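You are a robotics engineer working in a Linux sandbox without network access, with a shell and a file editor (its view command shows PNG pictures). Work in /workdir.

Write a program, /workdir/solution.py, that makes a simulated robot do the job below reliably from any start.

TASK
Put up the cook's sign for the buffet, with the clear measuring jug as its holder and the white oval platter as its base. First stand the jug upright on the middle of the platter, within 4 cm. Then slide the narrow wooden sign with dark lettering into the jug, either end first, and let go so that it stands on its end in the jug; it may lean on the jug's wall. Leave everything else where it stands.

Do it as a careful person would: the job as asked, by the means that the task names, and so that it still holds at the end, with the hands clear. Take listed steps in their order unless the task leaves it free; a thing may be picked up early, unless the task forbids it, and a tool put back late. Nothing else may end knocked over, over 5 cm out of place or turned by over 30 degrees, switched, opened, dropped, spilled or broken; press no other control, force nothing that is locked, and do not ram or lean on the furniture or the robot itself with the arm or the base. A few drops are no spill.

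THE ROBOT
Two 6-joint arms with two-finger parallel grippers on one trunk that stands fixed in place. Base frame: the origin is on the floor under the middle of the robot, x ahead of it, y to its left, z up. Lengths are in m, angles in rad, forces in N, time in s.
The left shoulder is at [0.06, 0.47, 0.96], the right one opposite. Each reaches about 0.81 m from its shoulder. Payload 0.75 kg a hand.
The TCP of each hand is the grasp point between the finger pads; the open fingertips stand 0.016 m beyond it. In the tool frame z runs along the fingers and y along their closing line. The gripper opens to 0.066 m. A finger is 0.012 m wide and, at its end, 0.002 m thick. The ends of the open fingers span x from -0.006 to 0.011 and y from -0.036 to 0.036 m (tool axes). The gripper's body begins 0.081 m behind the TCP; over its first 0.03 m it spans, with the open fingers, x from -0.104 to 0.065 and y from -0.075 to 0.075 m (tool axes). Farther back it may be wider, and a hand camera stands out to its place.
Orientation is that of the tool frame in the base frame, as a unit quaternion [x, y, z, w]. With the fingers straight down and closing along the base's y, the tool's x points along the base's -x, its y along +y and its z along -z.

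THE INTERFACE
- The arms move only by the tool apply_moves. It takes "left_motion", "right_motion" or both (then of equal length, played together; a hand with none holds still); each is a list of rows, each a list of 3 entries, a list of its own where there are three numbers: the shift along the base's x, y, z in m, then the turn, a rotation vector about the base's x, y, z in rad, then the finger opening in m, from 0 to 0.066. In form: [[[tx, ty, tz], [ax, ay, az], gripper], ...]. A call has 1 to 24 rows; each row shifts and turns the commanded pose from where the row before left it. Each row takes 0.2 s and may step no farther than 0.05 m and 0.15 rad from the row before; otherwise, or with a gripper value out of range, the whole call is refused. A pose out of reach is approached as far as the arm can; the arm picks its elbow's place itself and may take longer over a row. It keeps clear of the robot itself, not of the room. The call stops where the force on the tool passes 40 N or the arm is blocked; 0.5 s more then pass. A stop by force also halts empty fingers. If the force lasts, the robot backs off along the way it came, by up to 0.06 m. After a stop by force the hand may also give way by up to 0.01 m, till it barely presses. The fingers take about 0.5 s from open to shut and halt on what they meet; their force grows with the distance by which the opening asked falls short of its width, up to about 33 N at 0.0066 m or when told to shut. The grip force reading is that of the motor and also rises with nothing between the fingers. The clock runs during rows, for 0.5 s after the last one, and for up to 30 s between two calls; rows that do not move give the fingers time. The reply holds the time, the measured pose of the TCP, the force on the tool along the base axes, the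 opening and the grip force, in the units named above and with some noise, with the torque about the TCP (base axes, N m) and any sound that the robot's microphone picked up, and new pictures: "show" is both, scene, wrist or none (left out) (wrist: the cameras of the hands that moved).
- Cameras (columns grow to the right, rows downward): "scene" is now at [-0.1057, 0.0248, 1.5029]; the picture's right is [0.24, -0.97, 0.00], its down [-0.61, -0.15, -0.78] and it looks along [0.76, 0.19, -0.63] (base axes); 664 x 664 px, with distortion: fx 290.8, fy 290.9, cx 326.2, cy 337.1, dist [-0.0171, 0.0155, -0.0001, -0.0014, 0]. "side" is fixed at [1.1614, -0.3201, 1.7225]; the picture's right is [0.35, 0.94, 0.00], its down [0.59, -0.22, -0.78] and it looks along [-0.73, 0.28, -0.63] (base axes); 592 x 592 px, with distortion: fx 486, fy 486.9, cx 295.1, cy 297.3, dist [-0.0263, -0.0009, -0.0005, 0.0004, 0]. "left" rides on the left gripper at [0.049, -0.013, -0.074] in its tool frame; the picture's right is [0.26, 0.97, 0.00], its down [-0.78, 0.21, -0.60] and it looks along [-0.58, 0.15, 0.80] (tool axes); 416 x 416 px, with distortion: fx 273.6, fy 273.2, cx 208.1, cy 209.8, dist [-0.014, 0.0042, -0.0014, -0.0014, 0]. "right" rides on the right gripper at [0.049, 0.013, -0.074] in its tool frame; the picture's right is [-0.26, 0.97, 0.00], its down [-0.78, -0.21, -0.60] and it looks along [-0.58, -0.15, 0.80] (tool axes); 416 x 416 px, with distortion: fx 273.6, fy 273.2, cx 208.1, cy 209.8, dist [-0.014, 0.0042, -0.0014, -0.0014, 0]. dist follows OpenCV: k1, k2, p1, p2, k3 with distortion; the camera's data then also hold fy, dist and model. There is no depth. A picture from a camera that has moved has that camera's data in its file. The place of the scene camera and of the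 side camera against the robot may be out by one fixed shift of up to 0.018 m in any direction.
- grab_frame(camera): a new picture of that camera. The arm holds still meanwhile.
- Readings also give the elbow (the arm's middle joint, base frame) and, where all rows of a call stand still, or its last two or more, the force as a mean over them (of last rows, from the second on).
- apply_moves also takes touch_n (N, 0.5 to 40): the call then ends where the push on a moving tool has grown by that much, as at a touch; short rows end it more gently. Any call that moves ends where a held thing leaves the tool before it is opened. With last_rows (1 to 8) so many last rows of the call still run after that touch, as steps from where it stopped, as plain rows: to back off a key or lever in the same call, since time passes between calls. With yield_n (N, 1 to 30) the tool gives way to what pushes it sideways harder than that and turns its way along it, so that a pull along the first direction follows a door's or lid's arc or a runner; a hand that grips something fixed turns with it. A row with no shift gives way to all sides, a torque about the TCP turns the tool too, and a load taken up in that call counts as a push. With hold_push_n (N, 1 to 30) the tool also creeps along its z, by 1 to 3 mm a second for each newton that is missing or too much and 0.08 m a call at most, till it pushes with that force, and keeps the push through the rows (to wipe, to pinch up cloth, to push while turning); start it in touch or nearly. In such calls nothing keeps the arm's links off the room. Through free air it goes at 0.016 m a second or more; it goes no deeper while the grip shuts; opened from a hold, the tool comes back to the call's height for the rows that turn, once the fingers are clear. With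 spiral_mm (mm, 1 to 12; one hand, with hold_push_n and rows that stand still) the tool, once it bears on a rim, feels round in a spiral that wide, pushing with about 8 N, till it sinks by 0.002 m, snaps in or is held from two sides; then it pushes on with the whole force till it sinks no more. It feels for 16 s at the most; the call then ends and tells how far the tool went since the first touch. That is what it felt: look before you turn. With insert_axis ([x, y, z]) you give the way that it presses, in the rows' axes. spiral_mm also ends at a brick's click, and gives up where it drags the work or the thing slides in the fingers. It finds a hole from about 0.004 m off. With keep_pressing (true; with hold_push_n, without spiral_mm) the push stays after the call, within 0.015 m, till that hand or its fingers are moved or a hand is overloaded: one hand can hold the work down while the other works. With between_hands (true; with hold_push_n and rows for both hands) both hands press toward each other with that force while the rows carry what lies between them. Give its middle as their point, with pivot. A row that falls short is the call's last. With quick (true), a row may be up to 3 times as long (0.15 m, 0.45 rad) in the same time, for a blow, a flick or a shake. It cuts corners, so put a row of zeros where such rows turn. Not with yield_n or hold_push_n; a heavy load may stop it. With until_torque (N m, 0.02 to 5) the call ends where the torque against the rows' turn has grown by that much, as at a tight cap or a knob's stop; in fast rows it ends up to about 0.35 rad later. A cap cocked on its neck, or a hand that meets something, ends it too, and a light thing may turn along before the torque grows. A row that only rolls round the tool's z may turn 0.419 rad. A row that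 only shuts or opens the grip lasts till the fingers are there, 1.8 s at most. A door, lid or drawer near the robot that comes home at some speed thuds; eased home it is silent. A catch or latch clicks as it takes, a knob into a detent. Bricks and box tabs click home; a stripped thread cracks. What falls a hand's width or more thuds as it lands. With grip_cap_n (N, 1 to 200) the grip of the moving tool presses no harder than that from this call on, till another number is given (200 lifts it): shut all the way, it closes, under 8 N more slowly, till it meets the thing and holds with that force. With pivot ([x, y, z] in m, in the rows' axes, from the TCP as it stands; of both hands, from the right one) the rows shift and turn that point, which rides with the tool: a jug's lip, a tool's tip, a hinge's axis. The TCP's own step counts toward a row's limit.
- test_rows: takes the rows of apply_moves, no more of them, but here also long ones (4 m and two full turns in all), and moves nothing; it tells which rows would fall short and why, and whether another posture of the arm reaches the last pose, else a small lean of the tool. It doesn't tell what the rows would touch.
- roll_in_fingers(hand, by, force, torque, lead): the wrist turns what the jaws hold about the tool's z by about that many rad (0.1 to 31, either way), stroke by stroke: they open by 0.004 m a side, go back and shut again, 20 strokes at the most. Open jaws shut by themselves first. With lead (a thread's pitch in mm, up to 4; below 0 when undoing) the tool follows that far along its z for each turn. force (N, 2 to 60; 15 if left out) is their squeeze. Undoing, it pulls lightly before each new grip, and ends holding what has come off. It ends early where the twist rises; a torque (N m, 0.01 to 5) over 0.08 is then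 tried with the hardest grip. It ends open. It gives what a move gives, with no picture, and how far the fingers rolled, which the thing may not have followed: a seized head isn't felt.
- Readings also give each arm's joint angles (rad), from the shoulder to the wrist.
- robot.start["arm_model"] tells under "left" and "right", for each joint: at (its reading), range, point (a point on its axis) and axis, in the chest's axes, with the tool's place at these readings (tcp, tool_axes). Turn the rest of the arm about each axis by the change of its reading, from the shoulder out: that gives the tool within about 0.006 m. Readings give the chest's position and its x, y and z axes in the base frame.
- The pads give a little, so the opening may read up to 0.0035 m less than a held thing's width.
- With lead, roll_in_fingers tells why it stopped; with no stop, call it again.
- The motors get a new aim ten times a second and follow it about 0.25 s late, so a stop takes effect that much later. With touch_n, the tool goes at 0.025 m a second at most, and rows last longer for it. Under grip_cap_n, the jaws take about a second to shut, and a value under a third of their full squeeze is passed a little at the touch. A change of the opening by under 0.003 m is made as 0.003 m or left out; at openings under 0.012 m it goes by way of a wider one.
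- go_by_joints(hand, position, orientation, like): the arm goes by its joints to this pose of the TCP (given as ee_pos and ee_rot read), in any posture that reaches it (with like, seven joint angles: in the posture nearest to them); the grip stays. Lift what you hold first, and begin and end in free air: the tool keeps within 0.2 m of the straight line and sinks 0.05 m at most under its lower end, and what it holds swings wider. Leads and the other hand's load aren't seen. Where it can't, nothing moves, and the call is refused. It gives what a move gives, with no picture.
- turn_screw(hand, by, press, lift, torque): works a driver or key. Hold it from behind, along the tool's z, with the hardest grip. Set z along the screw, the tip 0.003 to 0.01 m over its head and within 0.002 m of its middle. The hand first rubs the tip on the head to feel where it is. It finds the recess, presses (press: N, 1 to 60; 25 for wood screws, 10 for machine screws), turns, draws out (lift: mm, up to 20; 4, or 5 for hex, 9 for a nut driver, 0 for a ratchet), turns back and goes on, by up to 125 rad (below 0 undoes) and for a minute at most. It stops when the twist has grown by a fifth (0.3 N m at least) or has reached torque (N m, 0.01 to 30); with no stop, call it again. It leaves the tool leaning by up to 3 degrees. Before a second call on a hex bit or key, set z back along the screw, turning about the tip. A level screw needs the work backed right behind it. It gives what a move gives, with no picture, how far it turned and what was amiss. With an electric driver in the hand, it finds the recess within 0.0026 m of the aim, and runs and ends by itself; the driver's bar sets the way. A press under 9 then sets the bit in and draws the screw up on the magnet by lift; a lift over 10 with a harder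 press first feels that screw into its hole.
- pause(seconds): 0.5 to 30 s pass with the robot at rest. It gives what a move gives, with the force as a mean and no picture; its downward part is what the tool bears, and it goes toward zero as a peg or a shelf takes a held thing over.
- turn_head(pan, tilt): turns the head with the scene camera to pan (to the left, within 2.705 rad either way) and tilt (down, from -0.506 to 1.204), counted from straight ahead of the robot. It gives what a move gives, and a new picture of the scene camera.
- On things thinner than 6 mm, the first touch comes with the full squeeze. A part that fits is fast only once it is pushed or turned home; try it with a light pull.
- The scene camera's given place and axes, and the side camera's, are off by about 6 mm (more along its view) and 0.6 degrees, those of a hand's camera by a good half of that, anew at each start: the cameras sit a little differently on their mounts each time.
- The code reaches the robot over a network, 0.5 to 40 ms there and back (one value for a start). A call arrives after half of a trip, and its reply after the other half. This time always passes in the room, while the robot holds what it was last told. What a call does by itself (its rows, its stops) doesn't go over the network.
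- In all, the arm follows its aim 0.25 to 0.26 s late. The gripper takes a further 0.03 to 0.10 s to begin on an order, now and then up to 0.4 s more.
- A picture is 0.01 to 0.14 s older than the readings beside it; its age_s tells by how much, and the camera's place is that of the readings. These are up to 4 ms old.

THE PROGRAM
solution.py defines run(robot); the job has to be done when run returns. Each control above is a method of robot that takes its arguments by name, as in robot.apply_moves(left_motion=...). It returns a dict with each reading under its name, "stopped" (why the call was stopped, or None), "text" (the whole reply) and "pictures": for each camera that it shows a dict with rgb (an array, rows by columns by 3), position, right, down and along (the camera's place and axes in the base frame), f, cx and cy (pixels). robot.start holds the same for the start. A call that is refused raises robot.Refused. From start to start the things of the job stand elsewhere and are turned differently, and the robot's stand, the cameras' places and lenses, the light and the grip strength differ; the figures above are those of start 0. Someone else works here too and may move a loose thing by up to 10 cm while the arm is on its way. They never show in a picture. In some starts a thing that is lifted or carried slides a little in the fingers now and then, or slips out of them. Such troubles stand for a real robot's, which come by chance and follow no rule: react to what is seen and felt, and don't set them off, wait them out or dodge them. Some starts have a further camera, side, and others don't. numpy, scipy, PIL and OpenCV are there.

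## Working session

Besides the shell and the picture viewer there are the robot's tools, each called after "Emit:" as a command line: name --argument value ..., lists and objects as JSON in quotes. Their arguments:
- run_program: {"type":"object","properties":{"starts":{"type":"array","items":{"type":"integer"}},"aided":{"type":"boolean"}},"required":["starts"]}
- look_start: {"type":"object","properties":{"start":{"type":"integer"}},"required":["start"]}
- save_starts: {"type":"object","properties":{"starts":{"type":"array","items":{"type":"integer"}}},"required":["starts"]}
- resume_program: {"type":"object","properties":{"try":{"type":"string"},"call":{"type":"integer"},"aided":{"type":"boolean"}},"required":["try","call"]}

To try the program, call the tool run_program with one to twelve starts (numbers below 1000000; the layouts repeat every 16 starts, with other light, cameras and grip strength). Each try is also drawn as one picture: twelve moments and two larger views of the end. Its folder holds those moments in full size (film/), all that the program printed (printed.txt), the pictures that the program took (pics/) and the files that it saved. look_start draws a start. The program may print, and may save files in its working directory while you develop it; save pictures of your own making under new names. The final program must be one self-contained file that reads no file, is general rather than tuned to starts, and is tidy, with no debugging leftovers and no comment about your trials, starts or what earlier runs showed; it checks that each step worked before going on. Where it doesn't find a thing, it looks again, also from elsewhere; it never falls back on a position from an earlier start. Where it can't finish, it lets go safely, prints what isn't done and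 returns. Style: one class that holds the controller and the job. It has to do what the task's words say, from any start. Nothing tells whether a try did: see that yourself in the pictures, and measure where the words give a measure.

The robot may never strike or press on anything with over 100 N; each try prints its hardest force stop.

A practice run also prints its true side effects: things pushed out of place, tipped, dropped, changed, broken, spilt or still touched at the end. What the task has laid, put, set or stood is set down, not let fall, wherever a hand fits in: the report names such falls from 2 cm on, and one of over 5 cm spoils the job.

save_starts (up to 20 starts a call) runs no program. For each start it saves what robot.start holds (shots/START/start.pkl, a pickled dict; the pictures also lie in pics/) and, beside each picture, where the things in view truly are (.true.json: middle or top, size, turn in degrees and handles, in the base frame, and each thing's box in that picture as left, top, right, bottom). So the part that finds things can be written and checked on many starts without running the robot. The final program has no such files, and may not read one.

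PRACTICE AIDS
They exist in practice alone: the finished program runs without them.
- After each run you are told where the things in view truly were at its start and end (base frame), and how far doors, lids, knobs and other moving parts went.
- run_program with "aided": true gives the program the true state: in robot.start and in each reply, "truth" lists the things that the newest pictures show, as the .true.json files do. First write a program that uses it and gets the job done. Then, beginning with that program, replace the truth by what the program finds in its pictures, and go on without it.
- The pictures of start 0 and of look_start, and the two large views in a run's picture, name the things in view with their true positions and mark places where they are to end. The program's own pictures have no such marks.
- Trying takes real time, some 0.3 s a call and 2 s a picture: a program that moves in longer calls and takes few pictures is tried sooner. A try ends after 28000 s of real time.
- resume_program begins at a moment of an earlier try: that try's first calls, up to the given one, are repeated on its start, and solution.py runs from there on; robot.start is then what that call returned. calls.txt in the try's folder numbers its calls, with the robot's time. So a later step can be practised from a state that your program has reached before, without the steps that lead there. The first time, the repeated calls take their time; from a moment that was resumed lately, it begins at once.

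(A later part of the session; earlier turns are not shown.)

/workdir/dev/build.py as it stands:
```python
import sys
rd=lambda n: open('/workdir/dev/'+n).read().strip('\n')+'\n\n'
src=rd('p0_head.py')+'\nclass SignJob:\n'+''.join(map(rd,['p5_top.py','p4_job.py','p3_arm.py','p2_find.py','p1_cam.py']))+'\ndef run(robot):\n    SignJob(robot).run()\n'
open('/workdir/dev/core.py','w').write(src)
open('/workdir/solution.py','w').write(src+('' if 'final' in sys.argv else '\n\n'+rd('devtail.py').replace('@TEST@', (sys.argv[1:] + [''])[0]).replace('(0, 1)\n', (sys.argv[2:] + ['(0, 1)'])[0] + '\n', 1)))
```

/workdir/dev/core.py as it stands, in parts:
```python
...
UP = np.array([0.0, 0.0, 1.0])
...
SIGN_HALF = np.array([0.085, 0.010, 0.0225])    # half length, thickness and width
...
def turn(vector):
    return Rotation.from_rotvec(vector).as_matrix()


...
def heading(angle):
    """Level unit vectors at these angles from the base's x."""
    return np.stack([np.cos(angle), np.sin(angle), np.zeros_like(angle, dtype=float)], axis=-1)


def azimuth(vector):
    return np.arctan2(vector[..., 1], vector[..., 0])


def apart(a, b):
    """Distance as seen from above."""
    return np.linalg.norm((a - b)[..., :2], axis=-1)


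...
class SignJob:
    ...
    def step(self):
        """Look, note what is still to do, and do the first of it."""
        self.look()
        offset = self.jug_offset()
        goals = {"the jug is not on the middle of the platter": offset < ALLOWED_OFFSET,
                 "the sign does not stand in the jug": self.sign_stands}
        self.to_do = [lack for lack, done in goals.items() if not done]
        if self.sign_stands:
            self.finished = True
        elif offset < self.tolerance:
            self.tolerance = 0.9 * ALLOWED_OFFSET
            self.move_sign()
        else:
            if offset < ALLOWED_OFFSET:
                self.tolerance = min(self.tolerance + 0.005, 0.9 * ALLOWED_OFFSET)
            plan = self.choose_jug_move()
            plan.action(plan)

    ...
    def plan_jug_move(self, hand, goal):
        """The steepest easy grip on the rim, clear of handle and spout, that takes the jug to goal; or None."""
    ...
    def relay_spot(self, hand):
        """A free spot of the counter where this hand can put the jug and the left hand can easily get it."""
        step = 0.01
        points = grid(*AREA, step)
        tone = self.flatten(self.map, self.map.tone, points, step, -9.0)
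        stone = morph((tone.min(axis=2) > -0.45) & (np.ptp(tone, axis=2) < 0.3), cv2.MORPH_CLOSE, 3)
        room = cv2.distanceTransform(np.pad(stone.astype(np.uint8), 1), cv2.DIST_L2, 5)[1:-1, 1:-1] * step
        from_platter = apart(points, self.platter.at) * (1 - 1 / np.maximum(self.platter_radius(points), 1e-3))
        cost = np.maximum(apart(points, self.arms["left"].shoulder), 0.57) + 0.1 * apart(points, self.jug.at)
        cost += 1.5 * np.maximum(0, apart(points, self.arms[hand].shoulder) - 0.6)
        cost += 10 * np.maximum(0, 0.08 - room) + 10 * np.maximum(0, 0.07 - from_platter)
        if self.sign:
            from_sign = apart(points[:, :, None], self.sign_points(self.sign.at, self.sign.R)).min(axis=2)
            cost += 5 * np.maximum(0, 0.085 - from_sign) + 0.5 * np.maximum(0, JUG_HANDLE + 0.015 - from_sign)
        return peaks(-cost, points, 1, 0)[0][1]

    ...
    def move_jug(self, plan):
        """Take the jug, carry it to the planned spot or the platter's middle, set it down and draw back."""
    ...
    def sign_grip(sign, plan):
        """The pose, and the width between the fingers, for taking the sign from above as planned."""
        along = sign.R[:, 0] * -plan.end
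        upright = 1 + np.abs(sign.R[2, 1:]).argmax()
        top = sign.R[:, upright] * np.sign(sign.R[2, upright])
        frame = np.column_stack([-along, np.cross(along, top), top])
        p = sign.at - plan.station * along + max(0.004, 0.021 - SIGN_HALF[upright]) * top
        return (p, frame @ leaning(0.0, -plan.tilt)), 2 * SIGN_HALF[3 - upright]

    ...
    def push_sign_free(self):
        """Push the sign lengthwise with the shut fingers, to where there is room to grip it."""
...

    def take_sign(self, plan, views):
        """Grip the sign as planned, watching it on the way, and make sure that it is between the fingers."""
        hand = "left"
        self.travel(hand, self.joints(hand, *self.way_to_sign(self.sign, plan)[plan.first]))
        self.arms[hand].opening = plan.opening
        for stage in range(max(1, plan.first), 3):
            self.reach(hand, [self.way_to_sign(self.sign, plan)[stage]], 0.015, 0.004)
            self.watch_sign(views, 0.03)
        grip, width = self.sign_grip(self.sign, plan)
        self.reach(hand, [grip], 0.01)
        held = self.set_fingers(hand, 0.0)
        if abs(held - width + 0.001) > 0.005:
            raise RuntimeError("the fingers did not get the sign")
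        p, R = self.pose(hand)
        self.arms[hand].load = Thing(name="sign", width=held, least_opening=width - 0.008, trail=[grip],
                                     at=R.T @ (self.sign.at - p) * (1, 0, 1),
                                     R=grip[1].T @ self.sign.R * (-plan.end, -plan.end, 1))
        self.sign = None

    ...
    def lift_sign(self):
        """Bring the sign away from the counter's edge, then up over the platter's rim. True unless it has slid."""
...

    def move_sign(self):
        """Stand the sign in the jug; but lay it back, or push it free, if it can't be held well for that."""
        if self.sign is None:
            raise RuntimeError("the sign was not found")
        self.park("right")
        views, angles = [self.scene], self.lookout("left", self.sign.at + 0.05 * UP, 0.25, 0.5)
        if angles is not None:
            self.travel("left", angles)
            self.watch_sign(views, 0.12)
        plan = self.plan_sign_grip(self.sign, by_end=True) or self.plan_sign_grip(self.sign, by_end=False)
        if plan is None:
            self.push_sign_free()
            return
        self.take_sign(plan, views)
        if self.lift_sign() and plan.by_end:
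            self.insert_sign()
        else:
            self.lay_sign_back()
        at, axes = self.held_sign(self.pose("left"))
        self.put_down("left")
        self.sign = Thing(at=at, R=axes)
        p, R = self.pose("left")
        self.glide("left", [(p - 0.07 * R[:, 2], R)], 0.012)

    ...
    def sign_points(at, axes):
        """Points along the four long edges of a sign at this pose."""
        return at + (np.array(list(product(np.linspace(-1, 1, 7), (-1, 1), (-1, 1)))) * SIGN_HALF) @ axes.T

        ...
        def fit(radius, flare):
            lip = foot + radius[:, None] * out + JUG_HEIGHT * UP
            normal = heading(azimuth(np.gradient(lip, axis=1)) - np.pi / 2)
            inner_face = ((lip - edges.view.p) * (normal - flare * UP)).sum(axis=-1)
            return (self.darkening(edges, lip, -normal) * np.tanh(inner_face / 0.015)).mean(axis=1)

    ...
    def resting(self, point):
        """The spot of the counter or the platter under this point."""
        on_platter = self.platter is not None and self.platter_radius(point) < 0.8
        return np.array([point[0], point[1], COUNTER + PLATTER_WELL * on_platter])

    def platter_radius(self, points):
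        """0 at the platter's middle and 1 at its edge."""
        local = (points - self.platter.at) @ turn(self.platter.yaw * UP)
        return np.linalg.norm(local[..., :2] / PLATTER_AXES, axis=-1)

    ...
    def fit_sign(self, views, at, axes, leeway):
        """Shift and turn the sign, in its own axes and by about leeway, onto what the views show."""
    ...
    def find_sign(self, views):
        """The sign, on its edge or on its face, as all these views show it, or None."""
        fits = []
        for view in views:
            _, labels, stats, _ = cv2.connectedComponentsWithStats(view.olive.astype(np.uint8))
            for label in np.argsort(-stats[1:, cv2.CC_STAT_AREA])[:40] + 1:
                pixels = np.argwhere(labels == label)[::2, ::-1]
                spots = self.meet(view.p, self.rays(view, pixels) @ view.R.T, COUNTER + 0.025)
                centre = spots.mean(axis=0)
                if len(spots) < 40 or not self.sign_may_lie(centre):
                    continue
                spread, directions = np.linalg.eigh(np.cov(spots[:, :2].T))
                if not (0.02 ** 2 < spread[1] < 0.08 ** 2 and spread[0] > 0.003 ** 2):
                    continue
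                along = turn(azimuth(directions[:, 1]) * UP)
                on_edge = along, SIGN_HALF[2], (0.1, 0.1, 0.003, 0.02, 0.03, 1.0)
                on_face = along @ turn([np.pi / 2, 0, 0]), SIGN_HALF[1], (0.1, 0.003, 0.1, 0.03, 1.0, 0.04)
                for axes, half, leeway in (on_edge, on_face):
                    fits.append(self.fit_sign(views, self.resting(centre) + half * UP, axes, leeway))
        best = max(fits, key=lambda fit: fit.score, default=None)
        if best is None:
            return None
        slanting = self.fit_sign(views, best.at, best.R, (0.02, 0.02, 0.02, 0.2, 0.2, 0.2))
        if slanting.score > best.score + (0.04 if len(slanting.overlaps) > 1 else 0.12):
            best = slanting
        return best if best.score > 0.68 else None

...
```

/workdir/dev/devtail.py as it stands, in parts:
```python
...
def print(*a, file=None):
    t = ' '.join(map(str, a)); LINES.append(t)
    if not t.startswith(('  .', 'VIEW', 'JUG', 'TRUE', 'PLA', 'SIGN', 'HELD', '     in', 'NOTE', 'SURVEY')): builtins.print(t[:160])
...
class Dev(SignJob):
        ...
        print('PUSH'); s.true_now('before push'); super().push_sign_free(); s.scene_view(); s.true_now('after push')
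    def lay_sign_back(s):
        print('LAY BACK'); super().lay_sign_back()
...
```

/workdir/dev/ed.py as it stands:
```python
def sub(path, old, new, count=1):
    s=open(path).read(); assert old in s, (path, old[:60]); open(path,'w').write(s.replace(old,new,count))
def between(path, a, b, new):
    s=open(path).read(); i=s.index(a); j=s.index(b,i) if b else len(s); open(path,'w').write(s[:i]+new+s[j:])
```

View /workdir/runs/038_start158/film.png

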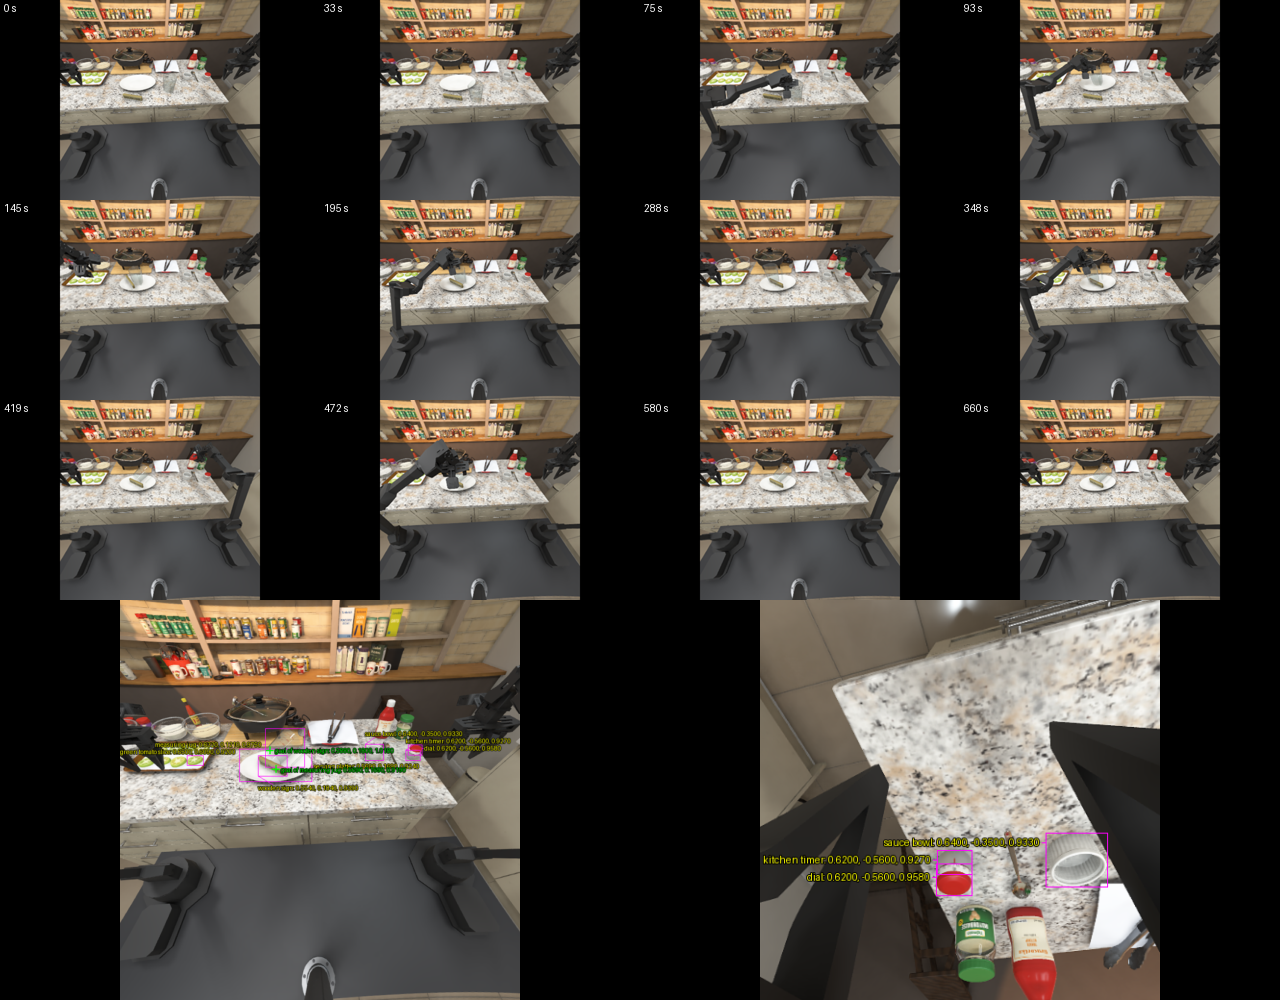

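```bash
cd /workdir/dev; sed -n 172,270p p4_job.py; cat p3_arm.py
```

```text
        middle = self.jug.at + (JUG_HANDLE - JUG_SPOUT) / 2 * heading(self.jug.yaw)
        return max(apart(self.jug.at, self.platter.at), apart(middle, self.platter.at))

    def choose_jug_move(self):
        """Straight to the platter if a firm grip does it, else first to a spot where the left hand gets one."""
        direct, relays = self.plan_jug_move("left", self.platter_goal()), []
        if direct and (direct.cost < 2.0 or self.platter_radius(self.jug.at) < 1):
            return direct
        for hand in self.arms:
            spot, shoulder = self.relay_spot(hand), self.arms["left"].shoulder
            if apart(spot, shoulder) < apart(self.jug.at, shoulder) - 0.025:
                relays.append(self.plan_jug_pull(hand, spot))
                if direct is None or self.relief(self.jug_route(hand, self.jug.at, spot), JUG_FOOT).max() < 0.001:
                    relays.append(self.plan_jug_move(hand, spot))
        plan = cheapest(relays) or direct
        if plan is None:
            raise RuntimeError("neither hand can move the jug")
        return plan

    def take_jug(self, plan):
        """Pinch the jug's rim as planned, and make sure that it is between the fingers."""
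        hand, grip = plan.hand, (plan.direction, plan.side, plan.tilt)
        self.park(self.other(hand))
        self.travel(hand, self.joints(hand, *self.way_to_rim(self.jug.at, *grip)[0]))
        self.hand_view(hand)
        _, above, pinch = self.way_to_rim(self.jug.at, *grip)
        self.reach(hand, [above], 0.015, 0.004)
        self.check_jug_stayed()
        self.reach(hand, [pinch], 0.012)
        width = self.set_fingers(hand, 0.0)
        if not 0.0015 < width < 0.025:
            raise RuntimeError("the fingers did not get the jug's rim")
        self.arms[hand].load = Thing(name="jug", width=width, least_opening=0.001, trail=[pinch], at=self.jug.at,
                                     direction=plan.direction, handle=self.jug.yaw - plan.direction)

    def sag(self, hand):
        """How far the load has slid down. The fingers narrow to their tips, so they close as a round wall slides."""
        return np.clip(9 * (self.arms[hand].load.width - self.now[hand + "_opening"]), 0, 0.04)

    def relief(self, spots, radius):
        """How high the platter or the sign stands over the counter within radius of each spot."""
        step = 0.005
        points = grid(*AREA, step)
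        profile = (0.6, 0.97, 1.0, 1.01), (PLATTER_WELL, PLATTER_RIM, PLATTER_RIM, 0)
        heights = np.interp(self.platter_radius(points), *profile)
        if self.sign:
            corners = self.sign_points(self.sign.at, self.sign.R) - points[0, 0]
            top = max(corners[:, 2].max(), 2 * SIGN_HALF[2])        # from afar, edge and face look alike
            cv2.fillConvexPoly(heights, cv2.convexHull(np.int32(corners[:, 1::-1] / step + 0.5)), top)
        disc = cv2.getStructuringElement(cv2.MORPH_ELLIPSE, (2 * round(radius / step) + 1,) * 2)
        cells = (spots - points[0, 0]) / step
        return lookup(cv2.dilate(heights, disc), cells[..., 1], cells[..., 0]).reshape(spots.shape[:-1])

    def jug_route(self, hand, first, last):
        """Spots on the curve from first to last that crosses the fewest bumps, in reach and off the counter's edge."""
        shoulder, share = self.arms[hand].shoulder, np.linspace(0, 1, 40)[:, None]
        bends = grid_around((first + last) / 2, 0.6 * apart(first, last), 0.06 * apart(first, last)).reshape(-1, 1, 3)
        curves = (1 - share) ** 2 * first + 2 * share * (1 - share) * bends + share ** 2 * last
        bumps = self.relief(curves, JUG_FOOT + 0.025)
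        stretch = max(apart(first, shoulder), apart(last, shoulder), 0.6)
        too_far = np.maximum(0, apart(curves, shoulder) + bumps - stretch)
        too_near = np.maximum(0, min(first[0], last[0]) - curves[..., 0])
        toll = 0.01 + bumps + too_far + too_near
        steps = apart(np.diff(curves, axis=1, prepend=curves[:, :1]), 0)
        best = (toll * steps).sum(axis=1).argmin()
        gone = steps[best].cumsum()
        marks = np.linspace(0, gone[-1], int(gone[-1] / 0.018) + 2)
        return np.column_stack([np.interp(marks, gone, column) for column in curves[best].T])

    def carry_jug(self, plan, goal):
        """Take the held jug toward goal: low over all the bare counter ahead, else a little way over the bumps."""
        hand, load = plan.hand, self.arms[plan.hand].load
        strain, last = self.plan_landing(hand, goal, plan.side, plan.tilt)
        if strain == np.inf:
            raise RuntimeError("the jug's place is out of reach")
        spots = self.jug_route(hand, load.at, goal)
        bearings = self.bearing(hand, spots)
        directions = bearings + np.linspace(load.direction - bearings[0], last - bearings[-1], len(spots))
        under_foot = self.relief(spots, JUG_FOOT + 0.02)
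        under_handle = self.relief(spots + HANDLE_LINE[-1, 0] * heading(directions + load.handle), 0.03)
        heights = np.maximum(under_foot, under_handle - HANDLE_END)
        bare = np.cumprod(under_foot < 0.001).sum()
        if bare > 2:
            count, heights = bare, heights + np.interp(plan.tilt, np.radians([35, 50]), (0.016, 0.008))
        else:
            count, heights = min(len(spots), 7), np.maximum.accumulate(heights[::-1])[::-1] + 0.026
        spots[:, 2] = COUNTER + heights
        for leg in np.split(np.arange(count), [1] if bare > 2 else range(1, count, 2)):
            if 0 < bare <= 2 and leg[0] <= 1 and self.sag(hand) > self.allowed_sag:
                self.allowed_sag += 0.01
                raise RuntimeError("the jug has slid in the fingers")
            poses = [self.pinch(spots[i] + self.sag(hand) * UP, directions[i], plan.side, plan.tilt) for i in leg]
            self.glide(hand, poses, 0.025 if leg[0] else 0.008)
        load.at, load.direction = self.resting(spots[count - 1]), directions[count - 1]
        if under_foot[count - 1] < PLATTER_WELL + 0.005:
            load.trail, self.expected = [self.pinch(load.at, load.direction, plan.side, plan.tilt)], [load.at]

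    def watch_platter(self, hand):
        """Follow the platter if it has moved, unless the jug may have pushed it."""
    # ---------------------------------------------------------------- arms

    def model_arm(self, hand):
        """The arm's build, as the robot tells it, and its state."""
        start = self.robot.start
        model, picture = start["arm_model"][hand], start["pictures"][hand]
        points, at = np.array(model["point"]) + start["chest position"], model["at"]
        upper, fore = points[3] - points[1], points[5] - points[3]
        rise, forward = np.arctan2(upper[2], upper[0]), np.arctan2(fore[2], fore[0])
        p, R = self.read_pose(hand)
        axes = Rotation.from_matrix(np.column_stack([picture["right"], picture["down"], picture["along"]])).as_matrix()
        return Thing(shoulder=points[1], upper=np.linalg.norm(upper), fore=np.linalg.norm(fore),
                     palm=np.linalg.norm(np.array(model["tcp"]) - model["point"][5]),
                     rise=rise + at[1], straight=at[3] - rise + forward, sense=np.sign(model["axis"][0][2]),
                     limits=np.delete(model["range"], 2, axis=0), camera=(R.T @ (picture["position"] - p), R.T @ axes),
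                     offsets=np.zeros(6), shift=np.zeros(3), mount=np.zeros(6), views=[],
                     home=np.delete(at, 2), aim=np.delete(at, 2), opening=OPEN, load=None)

    @staticmethod
    def inverse(arm, p, R):
        """The six joint angles for a tool pose, with the elbow up and the wrist bent down."""
        wrist = p - arm.palm * R[:, 2] - arm.shoulder
        span = np.linalg.norm(wrist)
        cosine = np.clip((span ** 2 - arm.upper ** 2 - arm.fore ** 2) / (2 * arm.upper * arm.fore), -1, 1)
        bend, yaw = np.arccos(cosine), azimuth(wrist)
        rise = np.arcsin(wrist[2] / span) + np.arctan2(arm.fore * np.sin(bend), arm.upper + arm.fore * cosine)
        local = Rotation.from_euler("ZY", [yaw, bend - rise]).as_matrix().T @ R[:, ::-1] * (1, 1, -1)
        twist, roll = np.arctan2(local[1, 0], -local[2, 0]), np.arctan2(local[0, 1], local[0, 2])
        return np.array([arm.sense * yaw, arm.rise - rise, arm.straight + bend,
                         arm.sense * twist, np.arccos(np.clip(local[0, 0], -1, 1)), arm.sense * roll])

    @staticmethod
    def forward(arm, q):
        """The tool pose for six joint angles."""
        upper = Rotation.from_euler("ZY", [arm.sense * q[0], q[1] - arm.rise]).as_matrix()
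        fore = upper @ turn([0, q[2] - arm.straight, 0])
        tool = fore @ Rotation.from_euler("XYX", q[3:] * (arm.sense, 1, arm.sense)).as_matrix()
        p = arm.shoulder + arm.upper * upper[:, 0] + arm.fore * fore[:, 0] + arm.palm * tool[:, 0]
        return p, (tool * (1, 1, -1))[:, ::-1]

    def read_pose(self, hand):
        return np.array(self.now[hand + "_ee_pos"]), Rotation.from_quat(self.now[hand + "_ee_rot"]).as_matrix()

    def angles(self, hand):
        return self.inverse(self.arms[hand], *self.read_pose(hand))

    def joints(self, hand, p, R):
        """What the joints read when the tool truly is at this pose."""
        arm = self.arms[hand]
        return self.inverse(arm, p - arm.shift, R) - arm.offsets

    def tool_at(self, hand, q):
        """Where the tool truly is when the joints read q."""
        arm = self.arms[hand]
        p, R = self.forward(arm, q + arm.offsets)
        return p + arm.shift, R

    def pose(self, hand):
        return self.tool_at(hand, self.angles(hand))

    def bearing(self, hand, point):
        return azimuth(point - self.arms[hand].shoulder)

    def strain(self, hand, poses):
        """How awkward the worst of these successive poses is; infinite if the arm can't go through them."""
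        arm, worst, before = self.arms[hand], 0.0, None
        for pose in poses:
            q = self.joints(hand, *pose)
            room = np.minimum(q - arm.limits[:, 0], arm.limits[:, 1] - q).min()
            bend = q[2] + min(arm.offsets[2], 0) - arm.straight
            if room < 0.12 or bend < 0.4 or q[4] < 0.25 or (before is not None and np.abs(q - before).max() > 1.8):
                return np.inf
            worst = max(worst, 3 * max(0, 0.75 - bend) + 2 * max(0, 0.55 - q[4]) + 3 * max(0, 0.4 - room))
            before = q
        return worst

    @staticmethod
    def hand_points(p, R, opening):
        """Points on the fingers, and points on the rest of the hand."""
        fingers = [(x * (0.009 + 0.29 * back), y * (opening / 2 + thick * (0.01 + 0.45 * back)), -back)
                   for back in np.linspace(-0.016, 0.064, 6) for y in (-1, 1) for x, thick in ((-1, 0), (1, 0), (0, 1))]
        body = list(product((-0.025, 0.025), (-0.075, -0.04, 0, 0.04, 0.075), (-0.081,)))
        body += product((0.04, 0.065), (-0.022, 0.022), (-0.065, -0.09))
        body += product((-0.06, -0.104), (-0.022, 0.022), (-0.09, -0.135))
        body += product((-0.035, 0.035), (-0.035, 0.035), (-0.14, -0.21))
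        return p + np.array(fingers) @ R.T, p + np.array(body) @ R.T

    @staticmethod
    def sign_points(at, axes):
        """Points along the four long edges of a sign at this pose."""
        return at + (np.array(list(product(np.linspace(-1, 1, 7), (-1, 1), (-1, 1)))) * SIGN_HALF) @ axes.T

    def gap(self, points, ignore=()):
        """The least room between these points and the counter, the platter, the jug and the sign."""
        def box(at, axes, half):
            beyond = np.abs((points - at) @ axes) - half
            return np.linalg.norm(np.maximum(beyond, 0), axis=1) + np.minimum(beyond.max(axis=1), 0)

        gaps = {"counter": points[:, 2] - COUNTER}
        if self.platter:
            radius = np.maximum(self.platter_radius(points), 1e-3)
            height = np.interp(radius, (0.6, 0.97), (PLATTER_WELL, PLATTER_RIM))
            gaps["platter"] = np.maximum(apart(points, self.platter.at) * (1 - 1 / radius), gaps["counter"] - height)
        if self.jug:
            foot, axes = self.jug.at, turn(self.jug.yaw * UP)
            z = points[:, 2] - foot[2]
            wall = JUG_FOOT + JUG_TAPER * np.minimum(z, JUG_HEIGHT)
            gaps["wall"] = np.maximum(apart(points, foot) - wall, z - JUG_HEIGHT)
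            gaps["handle"] = box(foot + axes @ (0.08, 0, 0.087), axes, (JUG_HANDLE - 0.08, HANDLE_HALF[0], 0.056))
            gaps["spout"] = box(foot + axes @ (-0.06, 0, JUG_HEIGHT - 0.015), axes, (JUG_SPOUT - 0.06, 0.016, 0.015))
        if self.sign:
            gaps["sign"] = box(self.sign.at, self.sign.R, SIGN_HALF)
        return min(gap.min() for name, gap in gaps.items() if name not in ignore)

    def hand_gap(self, pose, opening=OPEN, ignore=()):
        return self.gap(np.vstack(self.hand_points(*pose, opening)), ignore)

    def check(self, hand, reply):
        """Take in the reply to a move, and make sure that nothing stopped the hand or fell out of it."""
        arm, self.now = self.arms[hand], reply
        if arm.load and reply[hand + "_opening"] < arm.load.least_opening:
            name, arm.load = arm.load.name, None
            if name == "jug":
                self.expected = [self.pose(hand)[0]]
            raise RuntimeError(f"the {name} slipped out of the {hand} hand")
        if reply["stopped"]:
            raise RuntimeError(reply["stopped"])

    def command(self, hand, rows, **options):
        """Send these (shift, turn) rows to the arm, in as many calls as they need."""
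        motion = [[shift.tolist(), spin.tolist(), float(self.arms[hand].opening)] for shift, spin in rows]
        for first in range(0, len(motion), 24):
            self.check(hand, self.robot.apply_moves(**{hand + "_motion": motion[first:first + 24]}, **options))

    def aim_at(self, hand, before, q):
        """The pose to command so that the joints, for all their friction, go from before to q."""
        arm, step = self.arms[hand], q - before
        wanted, lag = np.where(step > 0, LAG_RISING, LAG_FALLING), arm.aim - before
        wanted[1] *= apart(self.forward(arm, q)[0], arm.shoulder)
        arm.aim = q + lag + np.clip(wanted - lag, np.minimum(6 * step, 0), np.maximum(6 * step, 0))
        return self.forward(arm, arm.aim)

    def glide(self, hand, poses, pace=0.02):
        """Go through the poses on straight lines, pace metres a row."""
        arm, q, (p, R), rows = self.arms[hand], self.angles(hand), self.pose(hand), []
        path = []
        for next_p, next_R in poses:
            spin = turn_vector(next_R @ R.T)
            count = int(max(np.linalg.norm(next_p - p) / pace, np.linalg.norm(spin) / 0.09)) + 1
            path += [(p + share * (next_p - p), turn(share * spin) @ R) for share in np.linspace(0, 1, count + 1)[1:]]
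            p, R = next_p, next_R
        if arm.load:
            arm.load.trail += path
        aimed = self.forward(arm, arm.aim)
        for pose in path:
            before, q, last = q, self.joints(hand, *pose), aimed
            aimed = self.aim_at(hand, before, q)
            shift, spin = aimed[0] - last[0], turn_vector(aimed[1] @ last[1].T)
            count = int(max(np.linalg.norm(shift) / 0.045, np.linalg.norm(spin) / 0.14)) + 1
            rows += [(shift / count, spin / count)] * count
        self.command(hand, rows)
        if np.linalg.norm(self.pose(hand)[0] - p) > 0.03:
            raise RuntimeError(f"the {hand} arm fell short")

    def reach(self, hand, poses, pace, within=0.003):
        """Glide through the poses, and make up for what is still missing at the last one."""
        for _ in range(4):
            self.glide(hand, poses, pace)
            poses, (p, R) = poses[-1:], self.pose(hand)
            if np.linalg.norm(poses[0][0] - p) < within and np.linalg.norm(turn_vector(poses[0][1] @ R.T)) < 0.025:
                return

    def set_fingers(self, hand, opening):
        """Open or shut the fingers. Returns the opening at which they come to rest."""
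        self.arms[hand].opening = opening
        self.command(hand, [STILL] * 4)
        return self.now[hand + "_opening"]

    def set_down(self, hand):
        """Lower the hand until what it holds bears on something."""
        arm = self.arms[hand]
        for _ in range(4):
            before, height = self.angles(hand), self.pose(hand)[0][2]
            self.command(hand, [STILL] * 10, hold_push_n=3, insert_axis=[0, 0, -1])
            arm.aim = arm.aim + self.angles(hand) - before
            if height - self.pose(hand)[0][2] < 0.022:
                return

    def sweep(self, hand, first, last):
        """Poses on the way from one set of joint angles to another."""
        count = int(np.abs(last - first).max() / 0.08) + 2
        return [self.tool_at(hand, q) for q in np.linspace(first, last, count)[1:]]

    def travel(self, hand, last):
        """Take the empty hand to these joint angles, over the things if they are in the way."""
        first, lift = self.angles(hand), np.array([0, -0.35, 0, 0, 0, 0])
        routes = ([first, last], [first, last + lift, last], [first, first + lift, last],
                  [first, first + lift, last + lift, last])
        wanted = min([0.04] + [self.hand_gap(self.tool_at(hand, q)) - 0.002 for q in (first, last)])

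        def room(route):
            poses = [pose for leg in zip(route, route[1:]) for pose in self.sweep(hand, *leg)]
            return min([wanted] + [self.hand_gap(pose) for pose in poses])

        route = max(routes, key=room)
        for a, b in zip(route, route[1:]):
            for q in np.linspace(a, b, int(np.abs(b - a).max() / 1.6) + 2)[1:]:
                p, R = self.aim_at(hand, self.angles(hand), q)
                self.check(hand, self.robot.go_by_joints(
                    hand=hand, position=p.tolist(), orientation=Rotation.from_matrix(R).as_quat().tolist(),
                    like=np.insert(q, 2, 0).tolist()))

    @staticmethod
    def other(hand):
        return "right" if hand == "left" else "left"

    def parked(self, hand):
        return np.abs(self.angles(hand) - self.arms[hand].home).max() < 0.15

    def park(self, hand):
        if not self.parked(hand):
            self.travel(hand, self.arms[hand].home)

    def roll_side(self, hand):
        """To which side of its arm a hand with the camera on top can point without rolling all the way round."""
        roll = self.angles(hand)[5]
        return self.arms[hand].sense * (np.sign(roll) if abs(roll) > 0.3 else -1)
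```

```bash
cd /workdir; grep -v "^  \. \|^VIEW\|^JUG view\|^PLATTER\|^TRUE" runs/038_start146/full.txt | cut -c1-200 | sed -n '/INJECT at/,$p' | head -16; ls runs/038_start146/pics | grep png | tail -22 | tr '\n' ' '; cat dev/resume_tail.py; sed -n 120,200p dev/devtail.py; cat dev/t41.py; python3 - <<'E'
import cv2,glob,numpy as np
fs=sorted(glob.glob('/workdir/runs/038_start146/pics/*.png'))[-6:]
ims=[cv2.imread(f) for f in fs]; ims=[cv2.resize(i[150:400,100:350],(416,416),interpolation=cv2.INTER_CUBIC) if i.shape[0]>500 else i for i in ims]
cv2.imwrite('/workdir/dev/m.png',np.vstack([np.hstack(ims[:3]),np.hstack(ims[3:])]))
E
```

```text
INJECT at row 38 [0.413 0.308 1.113]
Trouble: the sign slipped out of the left hand
SIGN [96] at=[0.439 0.331 0.945] d=[-0.861 -0.424 -0.281] up=[-0.281  0.181  0.942] ov=[0.86] err=[ 65.8  31.8 -50.1] yaw=-76.0 tilt=90
SURVEY left [0.521 0.217] [99, 101] [0.52  0.216] yaw=297 err=[ 4.9 -5.4] 1
SIGN standing [96, 99, 101] None None
SIGN [96] at=[0.439 0.331 0.945] d=[-0.861 -0.424 -0.281] up=[-0.281  0.181  0.942] ov=[0.86] err=[ 65.8  31.8 -50.1] yaw=-76.0 tilt=90
NOTE look offset=0.014 stands=False t=141.8
SIGN [96, 103] None None
SIGN [103] None None
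Trouble: the sign is not where it was seen
SIGN [108] None None
SURVEY left [0.52  0.216] [111, 113] [0.521 0.217] yaw=297 err=[ 5.4 -4.9] 1
SIGN standing [108, 111, 113] None None
SIGN [115] None None
SIGN [117] None None
SIGN [119] at=[0.355 0.221 0.921] d=[ 0.324  0.946 -0.019] up=[-0.019  1.    -0.008] ov=[0.86] err=[-18.4 -78.1 -74.1] yaw=-76.0 tilt=90
121_left.png 127_scene.png 130_left.png 132_left.png 135_left.png 137_left.png 139_left.png 141_left.png 147_scene.png 150_left.png 152_left.png 154_left.png 157_left.png 159_left.png 161_left.png 167_scene.png 170_left.png 172_left.png 174_left.png 177_left.png 179_left.png 181_left.png 

def run(robot):
    spy = Spy(robot); now = robot.start; t = time.process_time()
    spy.start = dict(pickle.load(open('/workdir/shots/@START@/start.pkl', 'rb')), truth=now.get('truth') or [{'name': ''}])
    job = Dev(spy)
    for hand in job.arms: job.hand_view(hand, spy.start['pictures'][hand])
    job.now = now; job.expected = [np.array(@JUG@)]; job.platter = job.find_platter([job.map]); job.sign_home = job.find_sign([job.map]); job.tolerance = 0.036
    real = job.hand_view
    job.hand_view = lambda hand, picture=None: None if picture is not None else real(hand)
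    try: job.run()
    finally: print('cpu', time.process_time() - t); open('full.txt', 'w').write('\n'.join(LINES) + '\n')
        if s.robot.start.get('truth'):
            print('TRUE', tag, s.robot.n, s.now['left_opening'], s.now['right_opening'], *[f"{o['name'][-4:]} {o['centre']} yaw={o['yaw']} tilt={o['tilt']} z={o['foot_top_z'][0]}" for o in s.now.get('truth', []) if o['name'] in ('measuring jug', 'wooden sign')])
    def set_fingers(s, hand, opening):
        s.true_now('before fingers'); w = super().set_fingers(hand, opening); s.true_now(f'fingers {opening:.3f}->{w}'); return w
    def set_down(s, hand, *a, **k):
        s.true_now('before set_down'); return super().set_down(hand, *a, **k)
def run(robot):
    spy = Spy(robot); t = time.process_time()
    try: Dev(spy).run()
    except Exception: traceback.print_exc(file=__import__('sys').stdout); raise
    finally:
        print('cpu', time.process_time() - t); pickle.dump(spy.log, open('log.pkl', 'wb')); open('full.txt', 'w').write('\n'.join(LINES) + '\n')
# dropped signs without a grip: can they be pushed free?
from t30 import *
src=open('/workdir/dev/t37.py').read(); exec(src[src.index('from scipy'):src.index('for s in range(16)')])
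rng=np.random.default_rng(int(sys.argv[1]))
for s in range(16):
    job=make(s); home=job.sign_home=job.sign; job.jug=Thing(at=job.platter_goal(),yaw=job.jug.yaw+0.3); n=0
    while n<10:
        if n%2:
            t=rng.uniform(0.4,1); xy=(home.at*(1-t)+t*(job.jug.at-0.1*heading(job.bearing('left',job.jug.at))))[:2]+rng.normal(0,0.03,2); sg=settle(job,xy,rng.uniform(0,np.pi),True)
        else:   # flat along the rim
            a=rng.uniform(0,2*np.pi); P_=turn(job.platter.yaw*UP); e=P_@(np.append(PLATTER_AXES,0)*heading(a)); nrm=heading(azimuth(P_@(heading(a)/np.append(PLATTER_AXES,1))))
            if nrm@heading(azimuth(home.at-job.platter.at))<0.6: continue
            R=turn((azimuth(nrm)+np.pi/2)*UP); at=job.platter.at+e+rng.uniform(0.008,0.025)*nrm+rng.uniform(-.03,.03)*R[:,0]; at[2]=0.92
            sg=Thing(at=at,R=R@turn([np.pi/2,0,0]))
        job.sign=None
        if sg is None or job.gap(job.sign_points(sg.at,sg.R),['counter','platter'])<0: continue
        n+=1; job.sign=sg
        if job.plan_sign_grip(sg,True) or job.plan_sign_grip(sg,False): res['grip']=res.get('grip',0)+1; continue
        got=[]; job.set_fingers=job.travel=job.hand_view=lambda *a:None; job.reach=job.glide=lambda h,p,*a:got.extend(p); t0=time.time()
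        try:
            job.push_sign_free(); d=heading(azimuth(got[3][0]-got[1][0])); after=Thing(at=sg.at+0.06*d,R=sg.R)
            k='push, then '+('grip' if job.plan_sign_grip(after,False) else 'none')
        except RuntimeError: k='stuck'
        k=('on ' if n%2==0 else 'rim ')+k; res[k]=res.get(k,0)+1
print(res,time.time()-t0)
```

View /workdir/dev/m.png

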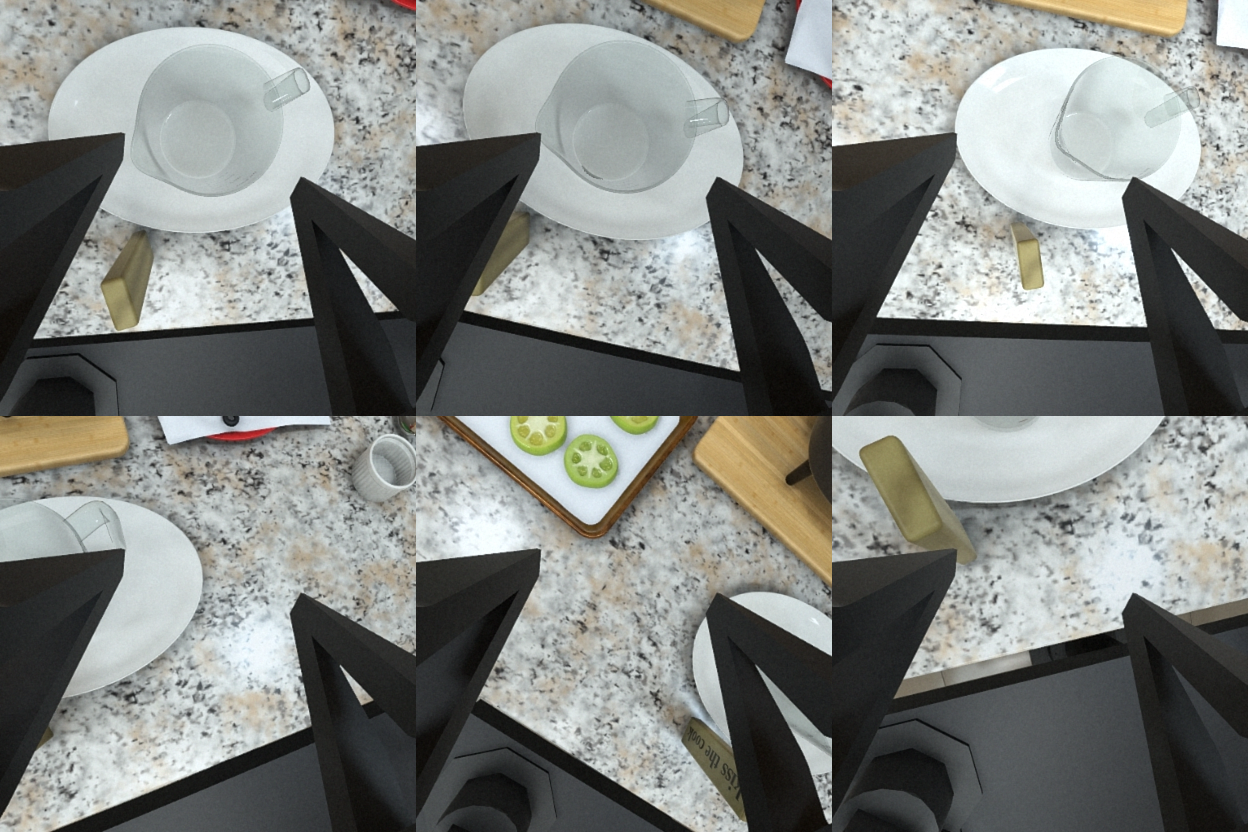

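```bash
cd /workdir/dev; mkdir -p old/v8; cp p*.py old/v8/; cat > e51.py <<'E'
from ed import *
sub('p2_find.py','''"""The sign, on its edge or on its face, as all these views show it, or None."""''','''"""The sign, on its edge, its face or its end, as all these views show it, or None."""''')
between('p2_find.py','                along = turn(azimuth(directions[:, 1]) * UP)','        best = max(fits, key=lambda fit: fit.score, default=None)','''                along, nearest = turn(azimuth(directions[:, 1]) * UP), spots[apart(spots, view.p).argmin()]
                on_edge = centre, along, (0.1, 0.1, 0.003, 0.02, 0.03, 1.0)
                on_face = centre, along @ turn([np.pi / 2, 0, 0]), (0.1, 0.003, 0.1, 0.03, 1.0, 0.04)
                on_end = nearest, along @ turn([0, np.pi / 2, 0]), (0.003, 0.1, 0.1, 1.0, 0.02, 0.02)
                for spot, axes, leeway in (on_edge, on_face, on_end):
                    middle = self.resting(spot) + np.abs(axes[2]) @ SIGN_HALF * UP
                    fits.append(self.fit_sign(views, middle, axes, leeway))
''')
sub('p4_job.py','''        """The pose, and the width between the fingers, for taking the sign from above as planned."""
        along = sign.R[:, 0] * -plan.end
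        upright = 1 + np.abs(sign.R[2, 1:]).argmax()
        top = sign.R[:, upright] * np.sign(sign.R[2, upright])
''','''        """The pose, and the width between the fingers, for taking the sign as planned."""
        along = sign.R[:, 0] * -plan.end
        facing = (UP + 0.1 * heading(0.9 * np.pi)) @ sign.R     # from above; from the arm's side if it stands on end
        upright = 1 + np.abs(facing[1:]).argmax()
        top = sign.R[:, upright] * np.sign(facing[upright])
''')
sub('p4_job.py','''            from_sign = apart(points[:, :, None], self.sign_points(self.sign.at, self.sign.R)).min(axis=2)
''','''            kept_free = np.vstack([self.sign_points(sign.at, sign.R) for sign in (self.sign, self.sign_home)])
            from_sign = apart(points[:, :, None], kept_free).min(axis=2)
''')
sub('p4_job.py','''    def take_sign(self, plan, views):''','''    def make_room(self):
        """Take the jug off the platter if the sign lies there beside it; else push the sign free."""
        crowded = max(self.platter_radius(thing.at) for thing in (self.sign, self.jug)) < 1
        plan = crowded and self.plan_jug_move("left", self.relay_spot("left"))
        if plan:
            self.move_jug(plan)
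        else:
            self.push_sign_free()

    def take_sign(self, plan, views):''')
sub('p4_job.py','''    def move_sign(self):
        """Stand the sign in the jug; but lay it back, or push it free, if it can't be held well for that."""''','''    def move_sign(self, into_jug):
        """Stand the sign in the jug if that is due and it is held well for it; else lay it back."""''')
sub('p4_job.py','''            self.push_sign_free()
            return
''','''            self.make_room()
            return
''')
sub('p4_job.py','if self.lift_sign() and plan.by_end:','if self.lift_sign() and plan.by_end and into_jug:')
sub('p5_top.py','''            self.move_sign()
''','''            self.move_sign(into_jug=True)
        elif self.sign and self.platter_radius(self.sign.at) < 1:
            self.move_sign(into_jug=False)
''')
sub('devtail.py','''    def lay_sign_back(s):''','''    def make_room(s):
        print('MAKE ROOM'); super().make_room()
    def lay_sign_back(s):''')
E
python3 e51.py; python3 build.py final; awk 'length>120' core.py; cat t30.py; sed -n 1,40p t37.py
```

```text
# offline plan of the jug's route on true layouts
import sys,json,glob,pickle; sys.path.insert(0,'/workdir/dev')
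from rep import *
import time
def make(s):
    st=pickle.load(open(f'/workdir/shots/{s}/start.pkl','rb'))
    job=SignJob.__new__(SignJob); job.robot=Rob(); job.robot.start=job.now=st
    job.arms={h:job.model_arm(h) for h in ('left','right')}
    job.map=job.scene=job.new_view(st['pictures']['scene'])
    th={o['name']:o for f in glob.glob(f'/workdir/shots/{s}/pics/*.true.json') for o in json.load(open(f))['things']}
    p,j,g=th['serving platter'],th['measuring jug'],th['wooden sign']; y=np.radians(j['yaw'])
    job.platter=Thing(at=np.array(p['centre'][:2]+[COUNTER+PLATTER_WELL]),yaw=np.radians(p['yaw']))
    job.jug=Thing(at=np.array(j['centre'][:2]+[COUNTER])-0.015*heading(y),yaw=y)
    job.sign=Thing(at=np.array(g['centre']),R=turn(np.radians(g['yaw'])*UP)); job.expected=[]
    return job
P=lambda p:(int((0.65-p[1])*420),int((0.8-p[0])*420))
def draw(job):
    im=np.full((250,400,3),255,np.uint8)
    cv2.polylines(im,[np.array([P(job.platter.at+turn(job.platter.yaw*UP)@(np.append(PLATTER_AXES,0)*heading(a))) for a in np.linspace(0,6.28,40)])],True,(130,130,130),1,cv2.LINE_AA)
    cv2.fillConvexPoly(im,cv2.convexHull(np.array([P(p) for p in job.sign_points(job.sign.at,job.sign.R)])),(0,140,0))
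    cv2.rectangle(im,(0,0),(399,249),(0,0,0)); return im
if __name__=='__main__':
  ims=[]
  for s in range(16):
    job=make(s); im=draw(job); txt=[]; t=time.time()
    for rnd in range(3):
        plan=job.choose_jug_move(); arm=job.arms[plan.hand]; legs=[]
        def take(plan): arm.load=Thing(name='jug',trail=[],at=job.jug.at,direction=plan.direction,handle=job.jug.yaw-plan.direction)
        def glide(hand,poses,pace=0):
            if pace!=0.025: return
            legs.append((len(poses),min(job.joints(hand,*p)[2]-arm.straight for p in poses)))
            for p,R in poses:
                d=azimuth(R[:,2]); foot=p-job.pinch(np.zeros(3),d,plan.side,plan.tilt)[0]; h=foot[2]-COUNTER
                col=(255,150,0) if h<0.012 else (0,180,255) if h<0.03 else (0,0,255) if h<0.05 else (200,0,200)
                cv2.circle(im,P(foot),int(JUG_FOOT*420),col,1,cv2.LINE_AA); cv2.circle(im,P(foot+0.0935*heading(d+arm.load.handle)),2,col,-1)
        if hasattr(plan,'pull'):
            job.jug.at=job.jug.at+plan.pull[-1][0]-plan.pull[0][0]; txt.append(plan.hand[0]+'pull'); cv2.circle(im,P(job.jug.at),20,(0,0,0)); continue
        job.take_jug=take; job.glide=glide; job.watch_platter=job.put_down=lambda h:None; job.reach=lambda *a:None
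        job.move_jug(plan); txt.append(f"{plan.hand[0]}{np.degrees(plan.tilt):.0f} "+' '.join(f"{n}/{c:.1f}" for n,c in legs))
        if job.jug_offset()<0.031: break
    print(s,txt,f"{job.jug_offset():.3f} {time.time()-t:.1f}s",flush=True); cv2.putText(im,str(s),(3,14),0,0.5,(0,0,0),1); ims.append(im)
  cv2.imwrite('/workdir/lay.png',np.vstack([np.hstack(ims[i:i+4]) for i in range(0,16,4)]))
# which resting poses of a dropped sign can be taken?
from t30 import *
from scipy.optimize import linprog
rng=np.random.default_rng(1); res={}; ims=[]
def settle(job,xy,yaw,flat):
    half=SIGN_HALF[[0,2,1]] if flat else SIGN_HALF
    u=np.array(list(product(np.linspace(-1,1,15),np.linspace(-1,1,3))))*half[:2]
    pts=np.column_stack([u,0*u[:,0]])@turn(yaw*UP).T+np.append(xy,0)
    h=np.interp(job.platter_radius(pts),(0.6,0.97,1.0,1.001),(PLATTER_WELL,PLATTER_RIM,PLATTER_RIM,0))
    r=linprog([1,0,0],A_ub=-np.column_stack([np.ones(len(u)),u]),b_ub=-h,bounds=[(None,None)]*3)
    if not r.success or abs(r.x[2])>(0.45 if flat else 0.25) or abs(r.x[1])>0.4: return None
    R=turn(yaw*UP)@turn([np.arctan(r.x[2]),-np.arctan(r.x[1]),0]); at=np.append(xy,COUNTER+r.x[0])+half[2]*R[:,2]
    return Thing(at=at,R=R@turn([np.pi/2,0,0]) if flat else R)
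for s in range(16):
    job=make(s); home=job.sign_home=job.sign
    job.jug=Thing(at=job.platter_goal(),yaw=job.jug.yaw+0.3); im=draw(job)
    cv2.circle(im,P(job.jug.at),int(JUG_RIM*420),(255,0,0)); cv2.line(im,P(job.jug.at),P(job.jug.at+0.1*heading(job.jug.yaw)),(255,0,0))
    n=0
    while n<14:
        t=rng.uniform(0,1); xy=(home.at*(1-t)+t*(job.jug.at-0.1*heading(job.bearing('left',job.jug.at))))[:2]+rng.normal(0,0.04,2)
        flat=rng.random()<0.7; sg=settle(job,xy,rng.uniform(0,np.pi),flat); job.sign=None
        if sg is None or job.gap(job.sign_points(sg.at,sg.R),['counter','platter'])<0: continue
        n+=1; job.sign=sg; t0=time.time()
        plan=job.plan_sign_grip(job.sign,True); kind='end'
        if plan is None: plan=job.plan_sign_grip(job.sign,False); kind='any' if plan else 'none'
        if plan:
            grip,width=job.sign_grip(job.sign,plan); p,R=grip
            job.arms['left'].load=Thing(name='sign',trail=[grip],at=R.T@(sg.at-p)*(1,0,1),R=R.T@sg.R*(-plan.end,-plan.end,1)); job.sign=None
            cur=[grip]
            def glide(hand,poses,*a): cur[0]=poses[-1]
            job.glide=job.reach=glide; job.check_held_sign=job.check_jug_stayed=lambda:None; job.pose=lambda h:cur[0]
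            job.lift_sign()
            try: job.insert_sign() if kind=='end' else job.lay_sign_back()
            except RuntimeError: kind+=' noway'
        res[kind]=res.get(kind,0)+1
        if kind!='end':
            print(s,kind,'flat' if flat else 'edge',sg.at.round(3),f'{time.time()-t0:.1f}s',plan and (round(np.degrees(plan.tilt)),round(plan.station,3),round(plan.cost,1)),flush=True)
            cv2.polylines(im,[cv2.convexHull(np.array([P(p) for p in job.sign_points(sg.at,sg.R)]))],True,{'any':(0,160,255),'none':(0,0,255)}.get(kind,(255,0,255)),1,cv2.LINE_AA)
    cv2.putText(im,str(s),(3,14),0,0.5,(0,0,0),1); ims.append(im)
print(res); cv2.imwrite('/workdir/lay.png',np.vstack([np.hstack(ims[i:i+4]) for i in range(0,16,4)]))
```

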